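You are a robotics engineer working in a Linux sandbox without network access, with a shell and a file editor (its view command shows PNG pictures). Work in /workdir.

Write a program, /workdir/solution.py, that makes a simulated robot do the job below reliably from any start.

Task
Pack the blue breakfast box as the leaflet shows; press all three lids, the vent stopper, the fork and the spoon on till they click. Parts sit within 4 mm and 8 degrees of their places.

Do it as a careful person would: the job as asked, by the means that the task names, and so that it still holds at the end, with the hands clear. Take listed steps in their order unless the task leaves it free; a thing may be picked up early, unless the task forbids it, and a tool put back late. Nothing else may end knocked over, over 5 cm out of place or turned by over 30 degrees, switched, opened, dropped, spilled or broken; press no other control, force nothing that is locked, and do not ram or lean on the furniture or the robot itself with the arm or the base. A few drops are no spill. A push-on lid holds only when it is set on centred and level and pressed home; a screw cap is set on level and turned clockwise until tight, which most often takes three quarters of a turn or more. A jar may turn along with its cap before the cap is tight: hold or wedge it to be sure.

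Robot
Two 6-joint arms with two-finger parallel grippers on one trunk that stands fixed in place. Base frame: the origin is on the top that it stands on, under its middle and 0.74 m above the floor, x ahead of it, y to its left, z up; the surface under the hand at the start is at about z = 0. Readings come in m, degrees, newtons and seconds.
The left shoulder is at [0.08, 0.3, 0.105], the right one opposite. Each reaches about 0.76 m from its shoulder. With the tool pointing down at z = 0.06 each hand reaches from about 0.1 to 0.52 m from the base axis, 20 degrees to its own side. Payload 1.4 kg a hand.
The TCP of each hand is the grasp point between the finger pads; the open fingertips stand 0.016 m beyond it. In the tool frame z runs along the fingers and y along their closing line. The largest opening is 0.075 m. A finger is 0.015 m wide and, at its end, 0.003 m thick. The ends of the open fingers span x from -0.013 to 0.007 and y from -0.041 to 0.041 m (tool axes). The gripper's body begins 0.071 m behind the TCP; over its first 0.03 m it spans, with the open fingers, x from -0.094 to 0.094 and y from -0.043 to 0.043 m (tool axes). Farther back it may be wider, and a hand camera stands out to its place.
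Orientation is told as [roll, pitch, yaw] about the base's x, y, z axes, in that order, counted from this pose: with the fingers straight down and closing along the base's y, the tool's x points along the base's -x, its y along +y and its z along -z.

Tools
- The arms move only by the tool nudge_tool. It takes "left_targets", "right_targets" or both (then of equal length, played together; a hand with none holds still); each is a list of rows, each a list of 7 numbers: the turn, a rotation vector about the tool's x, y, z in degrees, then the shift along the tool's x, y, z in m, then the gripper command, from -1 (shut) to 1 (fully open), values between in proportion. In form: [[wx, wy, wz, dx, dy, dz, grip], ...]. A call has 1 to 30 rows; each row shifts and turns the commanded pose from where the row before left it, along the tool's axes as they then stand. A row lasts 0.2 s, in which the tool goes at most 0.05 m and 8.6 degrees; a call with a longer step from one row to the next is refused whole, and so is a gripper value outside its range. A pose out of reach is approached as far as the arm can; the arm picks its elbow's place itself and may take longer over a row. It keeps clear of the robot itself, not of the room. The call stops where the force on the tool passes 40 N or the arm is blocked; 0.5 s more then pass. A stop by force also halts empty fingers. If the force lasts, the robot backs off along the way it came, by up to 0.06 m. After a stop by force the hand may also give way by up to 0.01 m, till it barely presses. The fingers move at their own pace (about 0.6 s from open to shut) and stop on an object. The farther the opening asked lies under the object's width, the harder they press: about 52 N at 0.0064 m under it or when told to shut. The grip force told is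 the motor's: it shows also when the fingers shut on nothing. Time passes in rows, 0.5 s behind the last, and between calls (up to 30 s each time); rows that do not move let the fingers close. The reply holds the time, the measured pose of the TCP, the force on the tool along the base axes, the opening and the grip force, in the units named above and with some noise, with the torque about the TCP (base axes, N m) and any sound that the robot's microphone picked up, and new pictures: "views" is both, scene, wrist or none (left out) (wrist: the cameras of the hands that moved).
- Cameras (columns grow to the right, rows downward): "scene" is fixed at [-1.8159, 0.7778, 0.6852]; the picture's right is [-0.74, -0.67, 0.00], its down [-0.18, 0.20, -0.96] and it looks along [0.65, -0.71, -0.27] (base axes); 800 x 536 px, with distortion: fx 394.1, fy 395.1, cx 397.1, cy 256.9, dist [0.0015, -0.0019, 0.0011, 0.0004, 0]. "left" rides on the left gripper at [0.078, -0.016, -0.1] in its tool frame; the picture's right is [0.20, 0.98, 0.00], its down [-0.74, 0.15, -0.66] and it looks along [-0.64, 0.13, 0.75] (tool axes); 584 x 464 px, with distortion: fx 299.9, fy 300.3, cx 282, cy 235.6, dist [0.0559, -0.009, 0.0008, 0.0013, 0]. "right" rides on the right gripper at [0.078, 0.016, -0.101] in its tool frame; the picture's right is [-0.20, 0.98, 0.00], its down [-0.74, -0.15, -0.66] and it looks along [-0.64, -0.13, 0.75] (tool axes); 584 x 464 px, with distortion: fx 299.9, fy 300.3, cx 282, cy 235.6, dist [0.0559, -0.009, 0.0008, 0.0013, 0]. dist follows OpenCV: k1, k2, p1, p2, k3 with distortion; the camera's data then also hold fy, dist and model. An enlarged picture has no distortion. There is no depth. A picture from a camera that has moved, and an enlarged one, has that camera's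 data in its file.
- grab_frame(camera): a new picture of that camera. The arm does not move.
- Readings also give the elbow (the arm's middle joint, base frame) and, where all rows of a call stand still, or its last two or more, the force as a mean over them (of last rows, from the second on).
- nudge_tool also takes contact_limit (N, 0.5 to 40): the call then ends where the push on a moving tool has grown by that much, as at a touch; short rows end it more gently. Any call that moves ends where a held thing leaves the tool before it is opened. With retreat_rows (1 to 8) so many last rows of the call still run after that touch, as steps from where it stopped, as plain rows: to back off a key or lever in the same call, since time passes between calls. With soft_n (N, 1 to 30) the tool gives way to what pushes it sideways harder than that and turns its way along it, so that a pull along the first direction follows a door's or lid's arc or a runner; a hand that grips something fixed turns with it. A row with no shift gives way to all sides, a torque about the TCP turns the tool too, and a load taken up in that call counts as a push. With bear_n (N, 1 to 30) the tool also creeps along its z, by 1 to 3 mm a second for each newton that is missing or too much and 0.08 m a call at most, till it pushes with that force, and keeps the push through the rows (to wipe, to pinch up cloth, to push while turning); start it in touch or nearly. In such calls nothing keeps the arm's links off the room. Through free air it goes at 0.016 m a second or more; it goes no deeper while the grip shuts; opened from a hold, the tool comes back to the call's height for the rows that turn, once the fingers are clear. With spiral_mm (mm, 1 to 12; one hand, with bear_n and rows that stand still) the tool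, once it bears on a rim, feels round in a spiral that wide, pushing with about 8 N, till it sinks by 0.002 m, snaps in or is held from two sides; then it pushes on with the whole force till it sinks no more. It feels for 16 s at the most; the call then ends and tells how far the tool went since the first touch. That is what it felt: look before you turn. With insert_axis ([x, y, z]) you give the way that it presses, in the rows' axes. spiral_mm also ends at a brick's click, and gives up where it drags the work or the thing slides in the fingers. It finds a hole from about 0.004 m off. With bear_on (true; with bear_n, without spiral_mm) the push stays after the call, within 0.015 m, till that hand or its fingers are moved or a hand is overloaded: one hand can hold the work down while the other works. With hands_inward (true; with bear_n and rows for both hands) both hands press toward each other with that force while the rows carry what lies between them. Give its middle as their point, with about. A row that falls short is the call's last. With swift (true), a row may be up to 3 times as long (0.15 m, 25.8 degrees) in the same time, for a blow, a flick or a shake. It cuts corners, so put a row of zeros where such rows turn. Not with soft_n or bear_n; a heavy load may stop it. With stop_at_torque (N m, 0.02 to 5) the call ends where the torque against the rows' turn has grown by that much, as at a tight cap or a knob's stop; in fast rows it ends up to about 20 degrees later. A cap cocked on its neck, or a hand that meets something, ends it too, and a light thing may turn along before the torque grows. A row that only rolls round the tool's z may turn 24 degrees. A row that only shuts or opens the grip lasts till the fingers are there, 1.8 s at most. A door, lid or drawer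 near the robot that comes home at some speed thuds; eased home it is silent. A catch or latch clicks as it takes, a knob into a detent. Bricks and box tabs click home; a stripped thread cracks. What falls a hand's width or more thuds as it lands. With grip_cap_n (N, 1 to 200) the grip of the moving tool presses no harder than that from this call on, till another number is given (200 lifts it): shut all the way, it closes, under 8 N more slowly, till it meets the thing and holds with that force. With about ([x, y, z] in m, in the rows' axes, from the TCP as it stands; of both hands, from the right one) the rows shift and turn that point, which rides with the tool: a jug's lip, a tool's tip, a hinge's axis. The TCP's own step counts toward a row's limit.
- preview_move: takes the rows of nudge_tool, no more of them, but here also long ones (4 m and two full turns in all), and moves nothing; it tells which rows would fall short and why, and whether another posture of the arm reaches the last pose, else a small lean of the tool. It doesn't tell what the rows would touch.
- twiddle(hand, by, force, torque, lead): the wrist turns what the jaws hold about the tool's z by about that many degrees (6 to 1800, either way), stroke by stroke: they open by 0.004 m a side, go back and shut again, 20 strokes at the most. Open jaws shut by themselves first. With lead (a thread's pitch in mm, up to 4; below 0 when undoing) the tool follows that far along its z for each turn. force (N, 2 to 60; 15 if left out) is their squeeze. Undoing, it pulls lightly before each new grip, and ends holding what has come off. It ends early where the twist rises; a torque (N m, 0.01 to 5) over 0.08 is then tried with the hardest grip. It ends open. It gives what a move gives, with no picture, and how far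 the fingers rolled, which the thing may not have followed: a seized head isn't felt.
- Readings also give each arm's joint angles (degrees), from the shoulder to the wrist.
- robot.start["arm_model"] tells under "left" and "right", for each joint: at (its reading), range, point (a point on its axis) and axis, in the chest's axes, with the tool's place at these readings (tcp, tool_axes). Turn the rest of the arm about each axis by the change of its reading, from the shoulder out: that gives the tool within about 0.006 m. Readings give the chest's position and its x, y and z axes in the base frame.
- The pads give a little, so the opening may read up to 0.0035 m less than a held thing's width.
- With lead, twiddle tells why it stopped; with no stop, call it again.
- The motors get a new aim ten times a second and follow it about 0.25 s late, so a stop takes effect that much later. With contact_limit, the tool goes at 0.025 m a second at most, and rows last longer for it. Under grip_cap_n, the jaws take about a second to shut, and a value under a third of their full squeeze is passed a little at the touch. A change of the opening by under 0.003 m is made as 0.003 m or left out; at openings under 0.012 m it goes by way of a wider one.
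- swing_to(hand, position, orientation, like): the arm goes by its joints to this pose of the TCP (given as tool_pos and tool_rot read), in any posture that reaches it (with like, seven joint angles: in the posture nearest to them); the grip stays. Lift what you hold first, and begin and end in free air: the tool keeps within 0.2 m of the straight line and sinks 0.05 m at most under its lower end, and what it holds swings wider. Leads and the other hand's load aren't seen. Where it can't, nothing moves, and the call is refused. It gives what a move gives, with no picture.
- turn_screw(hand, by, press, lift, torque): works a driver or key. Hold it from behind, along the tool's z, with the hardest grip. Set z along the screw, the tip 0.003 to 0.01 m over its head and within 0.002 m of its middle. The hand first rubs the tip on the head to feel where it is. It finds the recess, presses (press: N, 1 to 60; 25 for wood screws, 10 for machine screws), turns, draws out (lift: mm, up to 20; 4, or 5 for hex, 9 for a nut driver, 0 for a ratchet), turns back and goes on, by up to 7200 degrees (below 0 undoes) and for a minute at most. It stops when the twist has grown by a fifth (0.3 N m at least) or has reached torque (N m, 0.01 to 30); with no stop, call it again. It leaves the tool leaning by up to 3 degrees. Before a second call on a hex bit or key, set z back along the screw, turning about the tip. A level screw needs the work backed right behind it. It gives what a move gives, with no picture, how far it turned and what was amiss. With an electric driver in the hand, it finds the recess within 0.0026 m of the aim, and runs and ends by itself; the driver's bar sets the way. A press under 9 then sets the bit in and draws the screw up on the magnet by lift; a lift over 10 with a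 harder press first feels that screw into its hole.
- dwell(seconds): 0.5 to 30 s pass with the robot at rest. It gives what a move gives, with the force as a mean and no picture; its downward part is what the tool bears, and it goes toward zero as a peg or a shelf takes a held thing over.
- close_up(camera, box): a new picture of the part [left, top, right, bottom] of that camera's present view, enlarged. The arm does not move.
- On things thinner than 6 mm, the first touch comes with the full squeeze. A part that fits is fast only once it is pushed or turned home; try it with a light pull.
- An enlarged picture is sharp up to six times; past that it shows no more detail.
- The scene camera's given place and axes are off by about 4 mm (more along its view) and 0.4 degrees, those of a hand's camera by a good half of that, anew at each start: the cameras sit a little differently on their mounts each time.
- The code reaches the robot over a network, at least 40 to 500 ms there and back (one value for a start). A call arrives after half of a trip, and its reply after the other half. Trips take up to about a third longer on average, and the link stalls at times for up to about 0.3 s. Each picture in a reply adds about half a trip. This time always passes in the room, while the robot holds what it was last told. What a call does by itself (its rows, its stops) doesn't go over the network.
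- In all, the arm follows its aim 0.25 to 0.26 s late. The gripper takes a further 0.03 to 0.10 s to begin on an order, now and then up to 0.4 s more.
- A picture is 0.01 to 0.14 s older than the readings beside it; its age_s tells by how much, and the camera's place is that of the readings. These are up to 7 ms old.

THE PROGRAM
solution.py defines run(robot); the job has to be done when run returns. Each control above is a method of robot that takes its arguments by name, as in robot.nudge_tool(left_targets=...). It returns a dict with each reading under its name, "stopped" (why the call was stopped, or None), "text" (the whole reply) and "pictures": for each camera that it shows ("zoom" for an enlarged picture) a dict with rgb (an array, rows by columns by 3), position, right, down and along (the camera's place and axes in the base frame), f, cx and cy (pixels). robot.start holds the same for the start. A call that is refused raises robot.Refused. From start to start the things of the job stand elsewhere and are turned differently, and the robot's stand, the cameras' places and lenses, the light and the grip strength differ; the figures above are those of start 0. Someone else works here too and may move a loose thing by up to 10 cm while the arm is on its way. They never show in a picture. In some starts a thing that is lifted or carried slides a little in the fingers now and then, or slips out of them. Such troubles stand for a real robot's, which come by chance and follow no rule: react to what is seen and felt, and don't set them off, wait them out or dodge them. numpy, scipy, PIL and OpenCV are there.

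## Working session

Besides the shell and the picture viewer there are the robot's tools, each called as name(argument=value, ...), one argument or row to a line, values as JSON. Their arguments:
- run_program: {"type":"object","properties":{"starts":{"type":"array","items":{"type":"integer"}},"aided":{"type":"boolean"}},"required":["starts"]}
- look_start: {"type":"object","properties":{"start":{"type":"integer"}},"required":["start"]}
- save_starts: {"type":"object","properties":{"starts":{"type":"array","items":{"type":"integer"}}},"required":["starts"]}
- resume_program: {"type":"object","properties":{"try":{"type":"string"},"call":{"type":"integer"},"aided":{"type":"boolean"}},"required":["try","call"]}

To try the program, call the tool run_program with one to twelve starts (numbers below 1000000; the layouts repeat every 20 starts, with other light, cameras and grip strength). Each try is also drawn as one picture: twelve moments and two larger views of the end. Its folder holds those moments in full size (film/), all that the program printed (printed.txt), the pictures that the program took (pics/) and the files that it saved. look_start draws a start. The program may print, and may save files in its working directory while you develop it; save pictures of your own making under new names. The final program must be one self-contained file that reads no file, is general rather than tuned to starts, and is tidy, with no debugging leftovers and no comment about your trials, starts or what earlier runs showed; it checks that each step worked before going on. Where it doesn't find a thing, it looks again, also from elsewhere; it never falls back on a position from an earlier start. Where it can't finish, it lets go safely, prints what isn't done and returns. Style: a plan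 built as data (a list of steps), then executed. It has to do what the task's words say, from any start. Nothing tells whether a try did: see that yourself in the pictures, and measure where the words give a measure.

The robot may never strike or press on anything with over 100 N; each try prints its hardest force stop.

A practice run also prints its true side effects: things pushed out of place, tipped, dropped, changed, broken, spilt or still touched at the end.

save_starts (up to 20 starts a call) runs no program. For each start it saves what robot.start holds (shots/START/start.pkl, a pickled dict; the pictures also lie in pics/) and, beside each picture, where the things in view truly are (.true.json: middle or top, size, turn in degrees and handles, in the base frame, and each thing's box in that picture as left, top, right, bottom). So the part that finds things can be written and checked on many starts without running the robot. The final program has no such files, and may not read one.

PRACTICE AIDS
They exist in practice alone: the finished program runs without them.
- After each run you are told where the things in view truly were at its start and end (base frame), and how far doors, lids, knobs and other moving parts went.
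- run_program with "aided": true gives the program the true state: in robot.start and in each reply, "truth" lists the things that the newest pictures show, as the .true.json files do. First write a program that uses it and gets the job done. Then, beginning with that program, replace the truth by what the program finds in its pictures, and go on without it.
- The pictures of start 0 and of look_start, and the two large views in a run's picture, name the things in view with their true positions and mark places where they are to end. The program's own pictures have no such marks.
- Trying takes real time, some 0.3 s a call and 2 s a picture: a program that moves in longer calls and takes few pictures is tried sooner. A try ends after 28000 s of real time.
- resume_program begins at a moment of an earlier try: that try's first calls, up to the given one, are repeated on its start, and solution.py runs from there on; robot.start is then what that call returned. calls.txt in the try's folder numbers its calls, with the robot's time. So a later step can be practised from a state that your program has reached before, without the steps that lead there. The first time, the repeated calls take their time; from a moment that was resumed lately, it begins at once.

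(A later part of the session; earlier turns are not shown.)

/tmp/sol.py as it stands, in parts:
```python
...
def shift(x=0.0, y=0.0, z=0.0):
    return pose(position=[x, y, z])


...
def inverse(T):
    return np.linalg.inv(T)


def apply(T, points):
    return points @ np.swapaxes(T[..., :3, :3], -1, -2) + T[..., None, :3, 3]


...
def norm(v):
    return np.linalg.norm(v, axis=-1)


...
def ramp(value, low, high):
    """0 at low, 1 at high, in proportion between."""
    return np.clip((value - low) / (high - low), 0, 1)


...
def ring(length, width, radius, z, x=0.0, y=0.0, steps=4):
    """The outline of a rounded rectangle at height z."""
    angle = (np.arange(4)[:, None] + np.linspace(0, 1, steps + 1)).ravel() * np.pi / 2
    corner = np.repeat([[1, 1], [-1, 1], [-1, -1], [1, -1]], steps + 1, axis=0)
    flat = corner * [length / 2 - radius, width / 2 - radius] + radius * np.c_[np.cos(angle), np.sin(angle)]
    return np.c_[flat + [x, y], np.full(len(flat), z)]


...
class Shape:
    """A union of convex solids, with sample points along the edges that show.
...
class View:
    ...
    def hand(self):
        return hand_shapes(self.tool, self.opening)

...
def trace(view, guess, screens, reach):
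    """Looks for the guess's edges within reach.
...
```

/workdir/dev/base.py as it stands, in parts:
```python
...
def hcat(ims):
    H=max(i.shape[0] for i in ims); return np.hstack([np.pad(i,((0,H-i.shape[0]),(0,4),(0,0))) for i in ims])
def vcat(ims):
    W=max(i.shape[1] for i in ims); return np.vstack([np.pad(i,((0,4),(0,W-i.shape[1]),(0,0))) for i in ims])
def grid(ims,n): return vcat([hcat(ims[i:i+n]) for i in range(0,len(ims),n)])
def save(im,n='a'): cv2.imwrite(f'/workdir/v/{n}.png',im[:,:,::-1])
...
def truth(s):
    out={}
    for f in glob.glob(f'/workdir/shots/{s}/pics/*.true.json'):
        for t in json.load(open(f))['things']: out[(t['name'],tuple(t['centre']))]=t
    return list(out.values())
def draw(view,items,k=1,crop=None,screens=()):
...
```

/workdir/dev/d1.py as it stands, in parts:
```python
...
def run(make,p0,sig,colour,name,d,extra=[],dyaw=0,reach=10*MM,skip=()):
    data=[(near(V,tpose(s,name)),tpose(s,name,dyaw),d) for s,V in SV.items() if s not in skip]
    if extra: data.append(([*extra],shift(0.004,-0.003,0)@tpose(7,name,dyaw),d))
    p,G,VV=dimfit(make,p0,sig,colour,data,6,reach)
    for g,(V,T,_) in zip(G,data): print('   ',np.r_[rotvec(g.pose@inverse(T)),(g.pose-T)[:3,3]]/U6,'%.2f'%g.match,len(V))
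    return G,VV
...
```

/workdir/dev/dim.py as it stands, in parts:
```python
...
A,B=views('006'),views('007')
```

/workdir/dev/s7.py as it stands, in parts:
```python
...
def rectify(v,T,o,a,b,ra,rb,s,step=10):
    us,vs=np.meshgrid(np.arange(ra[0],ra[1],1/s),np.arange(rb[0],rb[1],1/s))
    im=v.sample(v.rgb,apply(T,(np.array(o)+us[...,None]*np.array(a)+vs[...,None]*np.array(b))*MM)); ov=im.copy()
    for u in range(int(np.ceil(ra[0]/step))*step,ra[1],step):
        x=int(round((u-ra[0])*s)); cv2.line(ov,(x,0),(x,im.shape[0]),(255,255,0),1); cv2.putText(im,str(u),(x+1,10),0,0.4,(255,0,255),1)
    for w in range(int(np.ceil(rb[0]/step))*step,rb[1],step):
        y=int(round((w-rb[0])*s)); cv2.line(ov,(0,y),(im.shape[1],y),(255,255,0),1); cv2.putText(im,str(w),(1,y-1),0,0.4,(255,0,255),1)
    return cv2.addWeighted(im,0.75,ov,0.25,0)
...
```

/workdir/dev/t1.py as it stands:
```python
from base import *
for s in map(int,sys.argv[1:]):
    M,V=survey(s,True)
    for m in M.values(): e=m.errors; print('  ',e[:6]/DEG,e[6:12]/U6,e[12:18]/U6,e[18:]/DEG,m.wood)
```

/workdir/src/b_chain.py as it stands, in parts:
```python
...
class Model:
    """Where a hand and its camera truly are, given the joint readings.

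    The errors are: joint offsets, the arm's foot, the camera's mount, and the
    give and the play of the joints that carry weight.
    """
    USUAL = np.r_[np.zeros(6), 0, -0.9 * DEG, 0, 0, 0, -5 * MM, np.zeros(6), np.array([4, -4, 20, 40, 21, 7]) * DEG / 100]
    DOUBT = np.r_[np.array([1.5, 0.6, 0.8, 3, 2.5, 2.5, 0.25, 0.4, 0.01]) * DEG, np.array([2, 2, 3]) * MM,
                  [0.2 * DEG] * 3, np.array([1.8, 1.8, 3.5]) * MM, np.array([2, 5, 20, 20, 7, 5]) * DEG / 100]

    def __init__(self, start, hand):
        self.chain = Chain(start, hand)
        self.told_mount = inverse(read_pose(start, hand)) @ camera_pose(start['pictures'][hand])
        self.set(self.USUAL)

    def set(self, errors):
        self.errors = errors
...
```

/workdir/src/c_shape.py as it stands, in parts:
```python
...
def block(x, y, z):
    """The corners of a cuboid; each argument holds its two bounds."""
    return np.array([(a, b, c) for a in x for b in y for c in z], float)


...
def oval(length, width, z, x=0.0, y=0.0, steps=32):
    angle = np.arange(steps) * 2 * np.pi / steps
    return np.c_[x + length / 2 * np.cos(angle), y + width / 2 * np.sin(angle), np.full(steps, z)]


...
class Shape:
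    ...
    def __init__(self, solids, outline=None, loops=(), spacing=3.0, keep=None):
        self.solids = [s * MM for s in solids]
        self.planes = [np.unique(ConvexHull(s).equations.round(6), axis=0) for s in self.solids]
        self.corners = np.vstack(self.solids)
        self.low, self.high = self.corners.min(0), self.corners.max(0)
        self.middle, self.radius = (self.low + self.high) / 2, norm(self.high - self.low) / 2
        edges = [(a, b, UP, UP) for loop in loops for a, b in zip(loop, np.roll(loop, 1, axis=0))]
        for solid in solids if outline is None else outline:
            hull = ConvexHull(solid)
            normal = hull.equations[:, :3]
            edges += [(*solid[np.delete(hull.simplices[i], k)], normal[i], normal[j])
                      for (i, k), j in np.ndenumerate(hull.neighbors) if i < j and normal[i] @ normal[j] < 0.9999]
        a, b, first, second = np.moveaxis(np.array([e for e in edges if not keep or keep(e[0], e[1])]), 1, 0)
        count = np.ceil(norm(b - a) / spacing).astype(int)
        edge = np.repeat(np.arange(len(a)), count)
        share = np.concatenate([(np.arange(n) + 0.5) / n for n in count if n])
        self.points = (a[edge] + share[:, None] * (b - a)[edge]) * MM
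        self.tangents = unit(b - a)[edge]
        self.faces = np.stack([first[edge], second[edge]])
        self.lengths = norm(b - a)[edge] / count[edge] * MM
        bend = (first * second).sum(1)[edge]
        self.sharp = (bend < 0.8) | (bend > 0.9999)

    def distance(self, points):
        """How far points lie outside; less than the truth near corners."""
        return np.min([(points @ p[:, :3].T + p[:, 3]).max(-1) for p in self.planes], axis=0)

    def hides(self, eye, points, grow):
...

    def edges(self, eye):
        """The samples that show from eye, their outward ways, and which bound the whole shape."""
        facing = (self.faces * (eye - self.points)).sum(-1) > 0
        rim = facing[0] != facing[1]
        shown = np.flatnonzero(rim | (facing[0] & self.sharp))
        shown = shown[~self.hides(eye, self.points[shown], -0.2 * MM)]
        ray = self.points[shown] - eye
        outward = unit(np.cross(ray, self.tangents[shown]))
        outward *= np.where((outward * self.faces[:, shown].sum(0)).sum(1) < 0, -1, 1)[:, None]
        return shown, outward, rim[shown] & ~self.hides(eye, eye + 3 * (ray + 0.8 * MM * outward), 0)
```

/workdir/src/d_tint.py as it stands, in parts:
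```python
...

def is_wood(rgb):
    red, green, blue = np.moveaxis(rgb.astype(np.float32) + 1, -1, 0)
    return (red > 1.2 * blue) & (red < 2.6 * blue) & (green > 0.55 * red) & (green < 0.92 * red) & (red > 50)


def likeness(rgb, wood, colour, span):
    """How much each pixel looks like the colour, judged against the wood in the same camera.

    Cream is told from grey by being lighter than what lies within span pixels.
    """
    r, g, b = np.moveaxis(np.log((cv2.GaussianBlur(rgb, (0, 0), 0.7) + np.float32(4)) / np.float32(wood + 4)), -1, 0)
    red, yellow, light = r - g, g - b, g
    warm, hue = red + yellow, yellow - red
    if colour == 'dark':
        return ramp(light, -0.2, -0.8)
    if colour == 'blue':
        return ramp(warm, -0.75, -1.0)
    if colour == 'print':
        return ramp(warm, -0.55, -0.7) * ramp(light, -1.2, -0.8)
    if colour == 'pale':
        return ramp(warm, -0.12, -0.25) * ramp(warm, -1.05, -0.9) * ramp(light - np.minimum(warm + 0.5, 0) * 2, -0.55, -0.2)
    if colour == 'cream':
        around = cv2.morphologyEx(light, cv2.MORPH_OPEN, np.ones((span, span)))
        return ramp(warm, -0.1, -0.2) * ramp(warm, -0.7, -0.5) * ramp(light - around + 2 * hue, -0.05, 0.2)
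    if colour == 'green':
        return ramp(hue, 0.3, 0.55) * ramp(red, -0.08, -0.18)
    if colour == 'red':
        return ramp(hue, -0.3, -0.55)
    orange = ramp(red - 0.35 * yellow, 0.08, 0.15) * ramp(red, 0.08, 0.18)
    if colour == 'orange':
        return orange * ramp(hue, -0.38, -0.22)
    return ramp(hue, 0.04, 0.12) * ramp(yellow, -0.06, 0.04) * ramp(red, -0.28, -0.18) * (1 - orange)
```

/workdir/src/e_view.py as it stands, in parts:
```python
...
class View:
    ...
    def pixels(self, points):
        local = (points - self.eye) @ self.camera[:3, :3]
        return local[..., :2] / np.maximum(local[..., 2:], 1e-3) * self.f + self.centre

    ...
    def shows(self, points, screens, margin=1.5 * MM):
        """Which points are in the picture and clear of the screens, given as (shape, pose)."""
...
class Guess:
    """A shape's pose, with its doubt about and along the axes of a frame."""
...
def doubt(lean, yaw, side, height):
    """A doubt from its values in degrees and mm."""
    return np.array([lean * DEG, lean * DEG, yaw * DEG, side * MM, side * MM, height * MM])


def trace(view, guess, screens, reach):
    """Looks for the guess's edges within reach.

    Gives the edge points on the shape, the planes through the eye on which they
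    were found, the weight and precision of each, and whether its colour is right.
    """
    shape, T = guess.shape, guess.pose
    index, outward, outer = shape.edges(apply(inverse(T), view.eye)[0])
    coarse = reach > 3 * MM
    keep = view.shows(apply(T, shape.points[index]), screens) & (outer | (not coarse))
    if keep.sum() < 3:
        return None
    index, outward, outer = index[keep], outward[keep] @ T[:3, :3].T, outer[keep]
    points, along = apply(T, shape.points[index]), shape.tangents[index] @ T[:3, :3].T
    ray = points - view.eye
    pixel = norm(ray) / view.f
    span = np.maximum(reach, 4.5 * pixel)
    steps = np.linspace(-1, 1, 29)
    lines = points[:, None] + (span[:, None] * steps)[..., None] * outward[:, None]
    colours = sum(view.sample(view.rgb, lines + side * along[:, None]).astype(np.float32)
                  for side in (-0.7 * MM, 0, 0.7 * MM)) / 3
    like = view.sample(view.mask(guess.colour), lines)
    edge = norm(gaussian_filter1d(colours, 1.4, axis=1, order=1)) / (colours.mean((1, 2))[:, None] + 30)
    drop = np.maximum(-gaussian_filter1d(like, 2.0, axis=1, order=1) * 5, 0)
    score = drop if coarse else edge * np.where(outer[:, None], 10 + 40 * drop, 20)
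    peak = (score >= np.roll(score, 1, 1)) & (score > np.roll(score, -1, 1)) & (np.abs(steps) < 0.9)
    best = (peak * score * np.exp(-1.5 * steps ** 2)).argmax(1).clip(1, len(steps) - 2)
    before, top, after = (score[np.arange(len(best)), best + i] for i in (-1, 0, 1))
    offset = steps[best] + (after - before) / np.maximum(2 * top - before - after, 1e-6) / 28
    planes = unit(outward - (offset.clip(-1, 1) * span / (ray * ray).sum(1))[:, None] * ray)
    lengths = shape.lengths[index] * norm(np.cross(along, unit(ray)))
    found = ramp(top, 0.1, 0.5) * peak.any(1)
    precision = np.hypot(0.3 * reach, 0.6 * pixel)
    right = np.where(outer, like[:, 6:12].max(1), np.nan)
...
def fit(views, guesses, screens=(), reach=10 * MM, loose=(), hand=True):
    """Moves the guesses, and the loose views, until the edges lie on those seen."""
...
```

View /workdir/v/a.png

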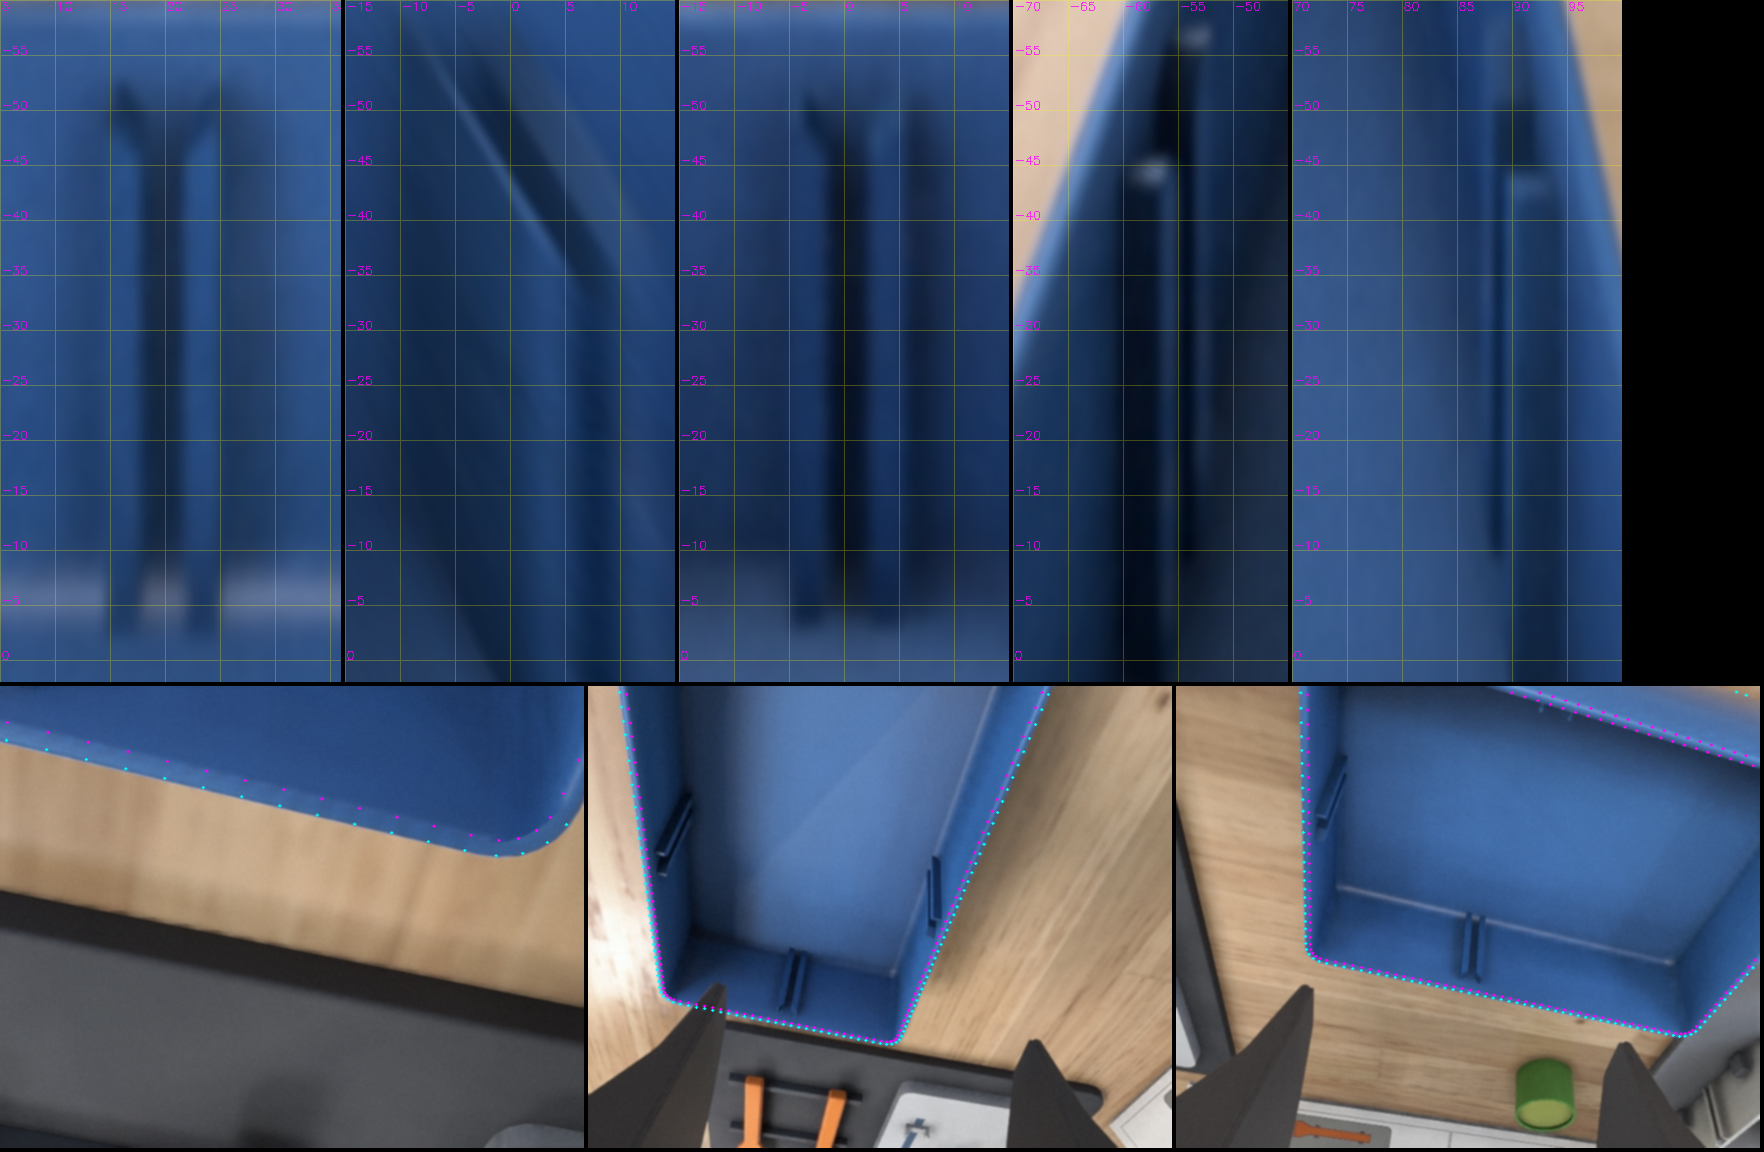

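```bash
cd /workdir; python - <<'E'
s=open('/workdir/src/e_view.py').read()
s=s.replace("score = drop if coarse else edge * np.where(outer[:, None], 10 + 40 * drop, 20)","score = drop if coarse else edge * np.where(outer[:, None], 10 + 40 * drop, 20)\n    crowded = cKDTree(view.pixels(points[outer]).reshape(-1, 2)).query(view.pixels(points))[0] < 5 + 0 * pixel")
s=open('/workdir/src/e_view.py').read()
s=s.replace("""    keep = view.shows(apply(T, shape.points[index]), screens) & (outer | (not coarse))
""","""    points = apply(T, shape.points[index])
    keep = view.shows(points, screens) & (outer | (not coarse) & (shape.rooms[index] * view.f > 5 * norm(points - view.eye)))
""")
open('/workdir/src/e_view.py','w').write(s)
s=open('/workdir/src/c_shape.py').read()
s=s.replace("""        self.sharp = (bend < 0.8) | (bend > 0.9999)
""","""        self.sharp = (bend < 0.8) | (bend > 0.9999)
        apart = self.points[self.sharp] - self.points[:, None]
        across = norm(np.cross(apart, self.tangents[:, None]))
        beside = (np.abs(self.tangents @ self.tangents[self.sharp].T) > 0.9) & (across > 0.6 * MM) & (across > 0.45 * norm(apart))
        self.rooms = np.where(beside, across, 1).min(1, initial=1)
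""")
open('/workdir/src/c_shape.py','w').write(s)
s=open('/workdir/src/b_chain.py').read()
s=s.replace("0, -0.9 * DEG, 0, 0, 0, -5 * MM","0, -0.9 * DEG, 0, 7 * MM, 0, -5 * MM").replace("np.array([2, 2, 3]) * MM,\n","np.array([5, 4, 3]) * MM,\n").replace("[1.5, 0.6, 0.8, 3","[1, 0.6, 0.8, 3")
open('/workdir/src/b_chain.py','w').write(s)
s=open('/workdir/dev/d1.py').read()
s=s.replace("if s not in skip]","if s not in skip and any(t['name']==name for t in truth(s))]").replace("shift(0.004,-0.003,0)@","")
open('/workdir/dev/d1.py','w').write(s)
E
cd dev; rm ../runs/005_start7/cal.pkl; (python t1.py 0 1 2 3 4 5 > /tmp/a.txt & python t1.py 6 8 9 10 13 15 > /tmp/b.txt; wait); python d1.py
```

```text
[807 392 563 901 843 870 654 473 601 747 607 884 775 855 688 872 126 589 353 695 374 656 751 700 638 668 530 791 777 783 638 545]
box {'L': 189.77, 'W': 121.41, 'r': 5.9, 'wall': 2.5, 'h': 56.02, 'taper': 1.13} sd [0.2  0.13 0.27 1.   0.22 0.11] med miss 0.21
    [ 0.03  0.03 -1.12 -3.96 -3.84 -1.15] 0.45 6
    [-0.02 -0.02 -0.5  -0.79 -2.79 -0.79] 0.50 6
    [ 0.01 -0.03 -0.5   6.56 -1.04 -0.33] 0.49 6
    [-0.04  0.04  0.09 -4.95 -4.21 -1.05] 0.41 6
    [ 0.09 -0.02 -0.44 -1.03 -1.43 -0.09] 0.48 6
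pot {'D': 42.66, 'Db': 41.78, 'h': 35.51, 'wall': 2.22} sd [0.15 0.23 0.27 0.17] med miss 0.08
    [ 0.02  0.04 -0.24  0.19 -3.09  0.22] 0.97 2
    [-0.02 -0.    0.14  1.72 -2.73 -0.24] 0.99 2
    [-0.04  0.    0.06  7.21 -0.27 -0.19] 1.00 2
    [ 0.03  0.04  0.02 -2.97 -4.12  0.27] 0.95 3
    [ 0.    0.04 -0.06  0.85 -1.52  0.25] 1.00 3
    [-0.04  0.   -0.21 20.78  0.38 -0.76] 0.98 1
cap {'D': 48.52, 'h': 9.97, 'r': 0.61} sd [0.21 0.17 0.33] med miss 0.08
    [-0.02 -0.02 -0.03 -3.75 -4.15  0.38] 0.96 3
    [-0.01 -0.02  0.08  0.42 -1.96  0.18] 0.99 2
    [ 0.01  0.02 -0.36 17.36 -0.37 -0.46] 0.88 3
stopper {'D': 19.11, 'h': 17.01, 'r': 2.04, 'plug': 4.81} sd [0.28 0.46 0.43 0.98] med miss 0.19
    [ 0.   -0.02 -0.02 -7.06 -3.19 -0.04] 0.92 4
    [-0.   -0.   -0.    0.84  0.64  0.02] 0.01 1
lid {'L': 199.19, 'W': 131.51, 'r': 8.28, 'h': 11.17, 'Lb': 198.77, 'Wb': 130.27} sd [0.27 0.18 0.31 0.16 0.51 0.28] med miss 0.11
    [-0.14  0.08 -0.57 -8.36 -4.13  0.5 ] 0.89 3
    [-0.01  0.07 -0.35 -2.28 -1.55 -0.5 ] 0.88 2
    [-0.03  0.08  0.42  5.92 -0.66  0.47] 0.85 2
    [-0.19 -0.2   0.08 -7.07 -3.24  1.43] 0.80 2
    [ 0.01 -0.04 -0.18 -1.97 -2.18  1.18] 0.90 2
    [-0.02 -0.01 -0.06 15.54  1.07 -1.81] 0.57 5
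```

```bash
cd /workdir/dev; cat > d2.py <<'E'
from d1 import *
G,VV=run(box,[192,124,7,2.5,56,0.01],[1,1,2,1,0.3,1],'blue','blue breakfast box',d)
ims=[]
for k in (1,2):
    for v in VV[k][:3]:
        v=copy(v); v.rgb=((v.rgb/255.)**0.7*255).astype(np.uint8); ims.append(draw(v,[(G[k].shape,G[k].pose)],640,apply(G[k].pose,G[k].shape.corners),v.hand()))
save(grid(ims,3))
E
python d2.py >/dev/null
```

```text
(no output)
```

View /workdir/v/a.png

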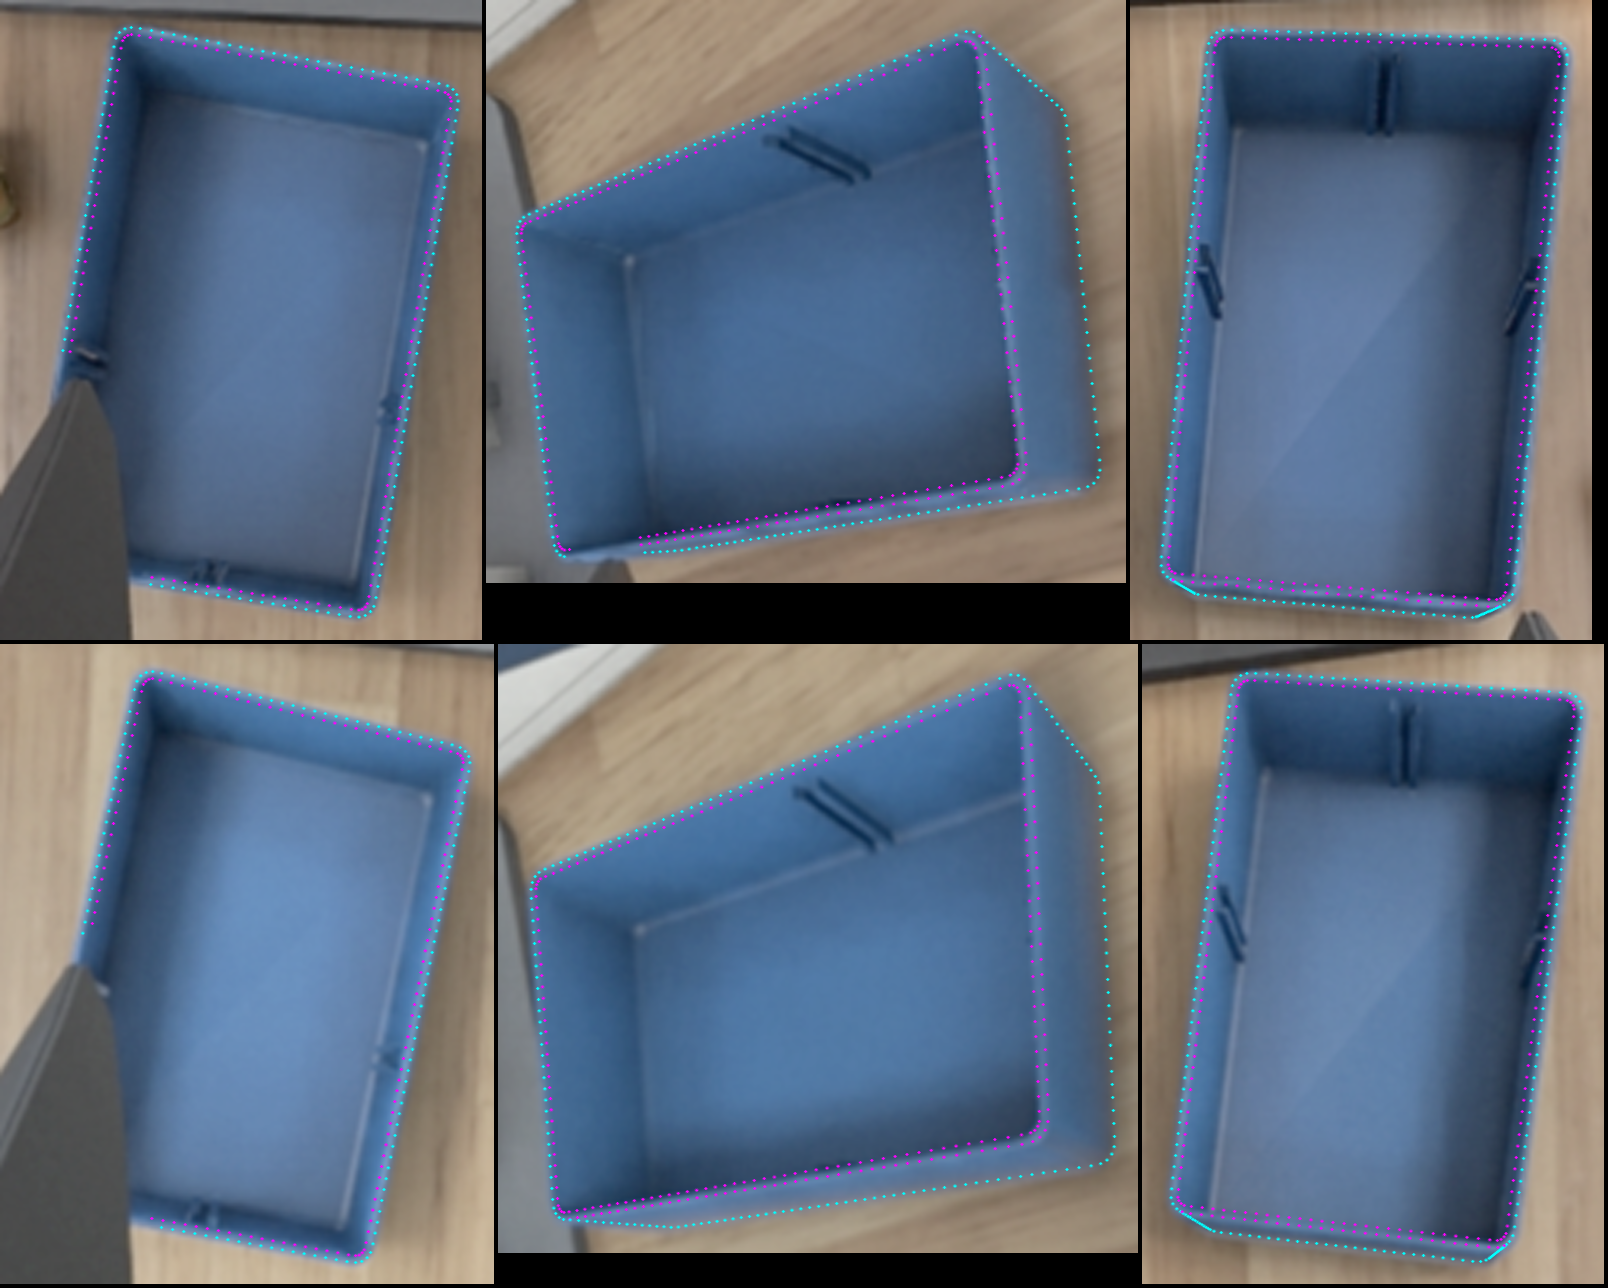

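```bash
cd /workdir; python - <<'E'
s=open('/workdir/src/e_view.py').read()
s=s.replace("""    edge = norm(gaussian_filter1d(colours, 1.4, axis=1, order=1)) / (colours.mean((1, 2))[:, None] + 30)
""","""    change = gaussian_filter1d(colours, 1.4, axis=1, order=1) / (colours.mean((1, 2), keepdims=True) + 30)
    if guess.colour not in GREYS:
        change[outer] -= 0.8 * change[outer].mean(2, keepdims=True)
    edge = norm(change)
""").replace("10 + 40 * drop, 20)","20 + 40 * drop, 20)")
open('/workdir/src/e_view.py','w').write(s)
s=open('/workdir/src/d_tint.py').read()
s=s.replace("ramp(warm, -0.75, -1.0)","ramp(warm, -0.55, -0.8)").replace("def is_wood","GREYS = ('dark', 'pale', 'cream')\n\n\ndef is_wood")
open('/workdir/src/d_tint.py','w').write(s)
s=open('/workdir/dev/d1.py').read()
s=s.replace("[*extra],tpose","[*extra],shift(0.016,0,0)@tpose")
open('/workdir/dev/d1.py','w').write(s)
E
cd dev; python d1.py
```

```text
box {'L': 191.45, 'W': 123.22, 'r': 4.99, 'wall': 2.5, 'h': 55.32, 'taper': 3.06} sd [0.19 0.12 0.3  1.   0.22 0.11] med miss 0.25
    [-0.15  0.12 -1.14 -4.2  -3.07  0.44] 0.55 6
    [-0.15  0.15 -0.46 -1.21 -2.33  0.09] 0.52 6
    [-0.19  0.05 -0.59  6.56 -0.22  0.36] 0.51 6
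    [-0.12  0.1   0.09 -5.37 -3.2  -0.57] 0.49 6
    [ 0.08 -0.12 -0.44 -1.13 -2.12  0.32] 0.53 6
pot {'D': 42.68, 'Db': 41.67, 'h': 35.58, 'wall': 2.22} sd [0.15 0.23 0.27 0.17] med miss 0.08
    [ 0.03  0.04 -0.23  0.18 -3.1   0.2 ] 0.97 2
    [-0.03  0.02 -0.07  1.7  -2.75 -0.27] 0.98 2
    [-0.03  0.01  0.13  7.19 -0.28 -0.17] 0.99 2
    [ 0.04  0.05  0.09 -2.97 -4.11  0.23] 0.94 3
    [-0.    0.04 -0.02  0.84 -1.52  0.18] 0.99 3
    [-0.04  0.01 -0.22  4.92  0.38 -0.82] 0.99 1
cap {'D': 48.63, 'h': 9.96, 'r': 0.72} sd [0.21 0.17 0.33] med miss 0.10
    [-0.02 -0.02 -0.02 -3.77 -4.18  0.46] 0.96 3
    [-0.01 -0.02  0.03  0.44 -1.94  0.26] 0.99 2
    [ 0.01  0.03 -0.25  1.46 -0.31 -0.5 ] 0.87 3
stopper {'D': 19.15, 'h': 16.63, 'r': 2.16, 'plug': 5.39} sd [0.25 0.37 0.41 0.48] med miss 0.23
    [ 0.   -0.01 -0.02 -7.09 -3.17  0.2 ] 0.89 4
    [ 0.   -0.   -0.07 -0.68  1.46 -0.79] 0.94 1
lid {'L': 199.15, 'W': 131.46, 'r': 8.3, 'h': 11.19, 'Lb': 198.75, 'Wb': 130.31} sd [0.27 0.18 0.31 0.16 0.51 0.28] med miss 0.10
    [-0.14  0.08 -0.56 -8.35 -4.16  0.47] 0.89 3
    [-0.01  0.06 -0.35 -2.3  -1.55 -0.49] 0.88 2
    [-0.03  0.08  0.41  5.9  -0.66  0.47] 0.86 2
    [-0.19 -0.19  0.06 -7.04 -3.25  1.39] 0.81 2
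    [ 0.01 -0.03 -0.17 -1.99 -2.17  1.13] 0.90 2
    [-0.03 -0.01 -0.07 -0.44  1.07 -1.82] 0.56 5
```

```bash
cd /workdir/dev; cat > d2.py <<'E'
from d1 import *
def box(L,W,r,wall,h):
    inner=ring(L-2*wall,W-2*wall,r-wall,h); outer=np.vstack([ring(L,W,r,h),ring(L,W,r,0)])
    return Shape([outer],loops=[inner],spacing=4,keep=lambda a,b:min(a[2],b[2])>50)
G,VV=run(box,[192,124,7,2.5,56],[1,1,2,1,0.3],'blue','blue breakfast box',d)
ims=[]
for k in (1,2):
    for v in VV[k][:3]:
        g=G[k]; t=trace(v,g,v.hand(),1*MM); X=apply(g.pose,t[0]); pl=t[1]@v.camera[:3,:3].T; miss=(pl*(X-v.eye)).sum(1)
        P=apply(g.pose,g.shape.corners); w=copy(v); w.rgb=v.rgb.copy(); im=draw(w,[],640,P); p=v.pixels(P); o=np.clip(p.min(0)-8,0,v.size-10).astype(int); k2=640/max(np.clip(p.max(0)+8,10,v.size).astype(int)-o)
        for a,b,f in zip(v.pixels(X),v.pixels(X-pl*miss[:,None]*5),t[3]):
            a,b=[tuple(((x-o+.5)*k2-.5).round().astype(int).tolist()) for x in(a,b)]; cv2.line(im,a,b,(255,int(255*f),0),1)
        ims.append(im); print('%.2f %.2f %.2f'%(np.mean(t[3]),np.nanmean(t[5]),np.mean(np.abs(miss)<2*t[4])))
save(grid(ims,3))
E
python d2.py
```

```text
box {'L': 191.04, 'W': 123.19, 'r': 7.97, 'wall': 2.5, 'h': 55.9} sd [0.26 0.14 0.37 1.   0.26] med miss 0.11
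    [ 0.02  0.03 -1.04 -4.3  -3.41 -0.33] 1.00 6
    [-0.06  0.07 -0.47 -1.3  -2.4  -0.22] 1.00 6
    [-0.11  0.04 -0.57  6.09 -0.5   0.3 ] 1.00 6
    [-0.11  0.1   0.09 -5.33 -3.97 -0.83] 0.99 6
    [ 0.07 -0.02 -0.48 -1.2  -1.36  0.  ] 1.00 6
1.00 1.00 1.00
1.00 1.00 1.00
1.00 1.00 1.00
1.00 1.00 1.00
1.00 1.00 1.00
1.00 1.00 1.00
```

View /workdir/v/a.png

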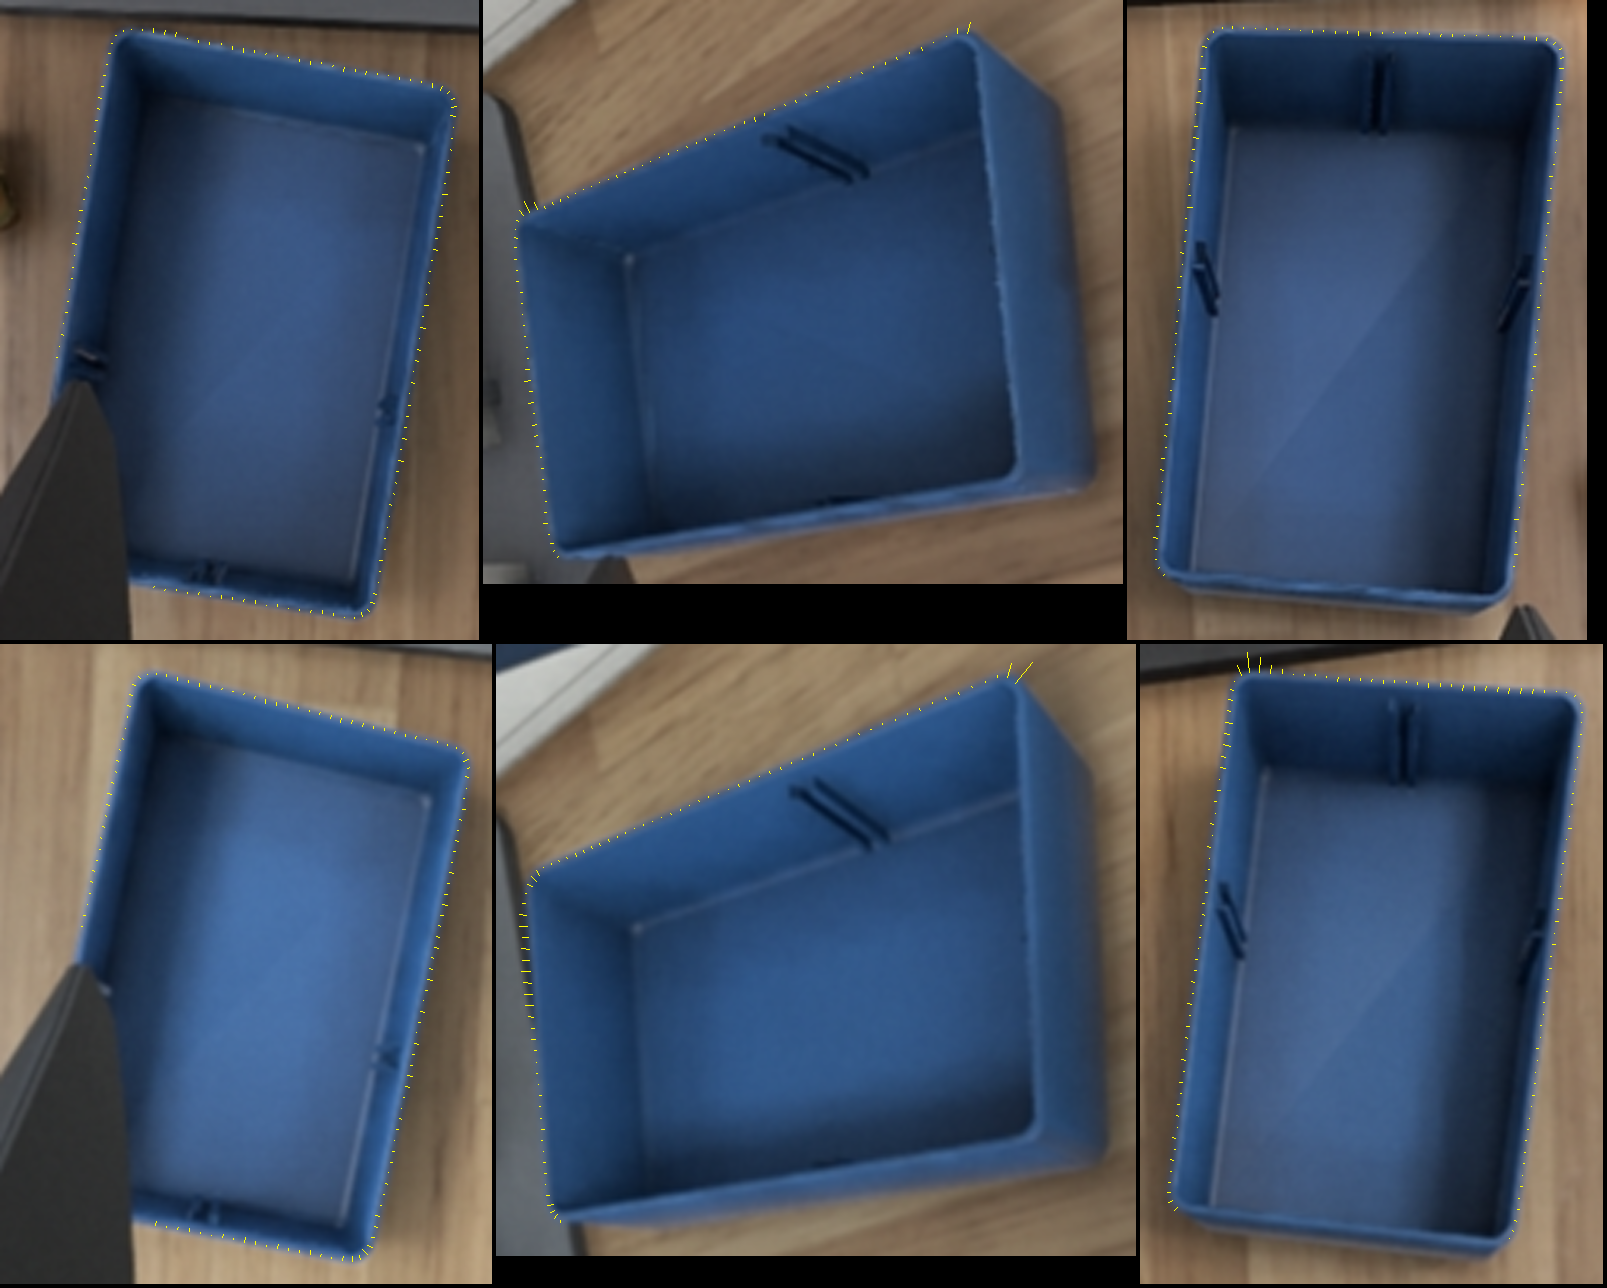

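```bash
cd /workdir; python - <<'E'
s=open('/workdir/src/e_view.py').read()
s=s.replace("""    index, outward, outer = shape.edges(apply(inverse(T), view.eye)[0])""","""    index, outward, outer = shape.edges(apply(inverse(T), view.eye)[0], 5 / view.f)""")
s=s.replace("""    points = apply(T, shape.points[index])
    keep = view.shows(points, screens) & (outer | (not coarse) & (shape.rooms[index] * view.f > 5 * norm(points - view.eye)))
""","""    keep = view.shows(apply(T, shape.points[index]), screens) & (outer | (not coarse))
""").replace("20 + 40 * drop, 20)","20 + 40 * drop, 20 - 15 * drop)")
open('/workdir/src/e_view.py','w').write(s)
s=open('/workdir/src/c_shape.py').read()
s=s.replace('''    def edges(self, eye):
        """The samples that show from eye, their outward ways, and which bound the whole shape."""''','''    def edges(self, eye, blur=0.0):
        """The samples that show from eye, their outward ways, and which bound the whole shape.

        A crease that lies within the angle blur of another edge is left out.
        """''').replace("(facing[0] & self.sharp))","(facing[0] & self.sharp & (self.rooms > blur * norm(eye - self.points))))")
open('/workdir/src/c_shape.py','w').write(s)
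E
cd dev; cat > d2.py <<'E'
from d1 import *
def lid(py,x0,ex,el,ew,hx,hd,fx,fw,tx):
    h=11.1; loops=[oval(el,ew,h,ex,py),oval(hd,hd,h,hx,0,12)]
    loops+=[np.array([(x0,s*py-3.3,h),(x0,s*py+3.3,h),(20,s*py+3.3,h),(20,s*py-3.3,h)]) for s in(1,-1)]
    loops+=[np.array([(19,-py-3.3,h),(fx,-py-fw,h),(tx,-py-fw,h),(tx,-py+fw,h),(fx,-py+fw,h),(19,-py+3.3,h)])]
    body=np.vstack([ring(199.1,131.3,8.5,h),ring(199.1,131.3,8.5,0)])
    return Shape([body,block((-30,30),(-6,6),(h,31))]+[block((x-3,x+3),(y-9,y+9),(h,h+11)) for x in(-57,12) for y in(43,-43)],[body],loops,spacing=4,keep=lambda a,b:not(abs(a[0]-b[0])<.1 and 15<a[0]<25))
G,VV=run(lid,[43,-69,44.6,49,30,74.5,9,34.3,12.2,68],[1]*10,'pale','box lid',d,[B[6]])
T=G[-1].pose; v=VV[-1][0]; ims=[rectify(v,T,(0,0,11.1),(1,0,0),(0,-1,0),(-102,102),(-68,68),5)]
g=Guess(G[-1].shape,'pale',T,doubt(.3,1,3,3)); fit([A[17]],[g]); T2=g.pose
ims.append(vcat([rectify(A[17],T2,(15,0,0),(0,1,0),(0,0,-1),(-58,-28),(-28,-8),12,5),rectify(A[17],T2,(30,0,0),(0,1,0),(0,0,-1),(-15,15),(-35,-8),12,5)]))
ims.append(rectify(v,T,(0,-6,0),(1,0,0),(0,0,-1),(-35,35),(-35,-8),7,5))
def handle(x1,w,h): return Shape([np.vstack([block((-68.5,x1),(-w/2,w/2),(1,h-1)),block((-68,x1),(-w/2+1,w/2-1),(0,h))])],keep=lambda a,b:min(a[0],b[0])<0)
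out=[]
for n in('orange fork','orange spoon'):
    G,VV=run(handle,[20,10,9],[.01,1,.5],'orange',n,d,[A[18],A[19]]); T=G[-1].pose
    out+=[rectify(VV[-1][0],T,(0,0,4.5),(1,0,0),(0,-1,0),(-75,75),(-20,20),6),rectify(VV[-1][1],T,(0,0,4.5),(1,0,0),(0,-1,0),(-75,75),(-20,20),6)]
save(vcat([hcat(ims),grid(out,2)]))
E
python d2.py
```

```text
lid {'py': 42.95, 'x0': -68.49, 'ex': 43.85, 'el': 48.84, 'ew': 29.64, 'hx': 73.7, 'hd': 8.84, 'fx': 35.21, 'fw': 12.17, 'tx': 68.28} sd [0.04 0.23 0.13 0.28 0.19 0.22 0.31 0.37 0.08 0.17] med miss 0.12
    [-0.05  0.   -0.51 -8.19 -4.41  0.18] 0.97 3
    [ 0.01  0.01 -0.36 -2.21 -1.6  -0.38] 0.91 2
    [ 0.02  0.05  0.42  5.96 -0.7   0.49] 0.91 2
    [-0.16 -0.03 -0.02 -6.69 -3.29  1.17] 0.94 2
    [ 0.04 -0.03 -0.16 -1.83 -2.14  1.06] 0.92 2
    [-0.12  0.09 -0.11  0.91 -0.36 -2.12] 0.88 1
handle {'x1': 20.0, 'w': 12.57, 'h': 8.48} sd [0.01 0.13 0.22] med miss 0.27
    [ 0.    0.01 -0.43 -6.55 -1.65  0.3 ] 0.46 2
    [ 0.    0.01 -0.43 -1.44 -1.64 -0.15] 0.52 2
    [0. 0. 0. 0. 0. 0.] 0.00 0
    [ 0.01  0.01 -0.4  -6.54 -2.18  0.66] 0.42 2
    [ 0.   -0.01 -0.02 -1.46 -1.17  0.17] 0.57 1
    [ 0.02 -0.02  0.08 -0.2   1.11 -0.47] 0.72 2
handle {'x1': 20.0, 'w': 13.54, 'h': 8.2} sd [0.01 0.12 0.21] med miss 0.23
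    [-0.    0.02 -0.3  -6.64 -3.54  0.07] 0.55 2
    [ 0.   -0.   -0.52 -1.79 -1.83  0.05] 0.54 2
    [-0.01  0.    0.53  6.51 -0.81 -0.09] 0.56 2
    [ 0.01  0.01 -0.34 -6.82 -3.3   0.44] 0.47 2
    [ 0.   -0.01 -0.07 -1.4  -2.21  0.23] 0.56 2
    [ 0.    0.01 -0.03 -0.87  0.16 -0.22] 0.78 2
```

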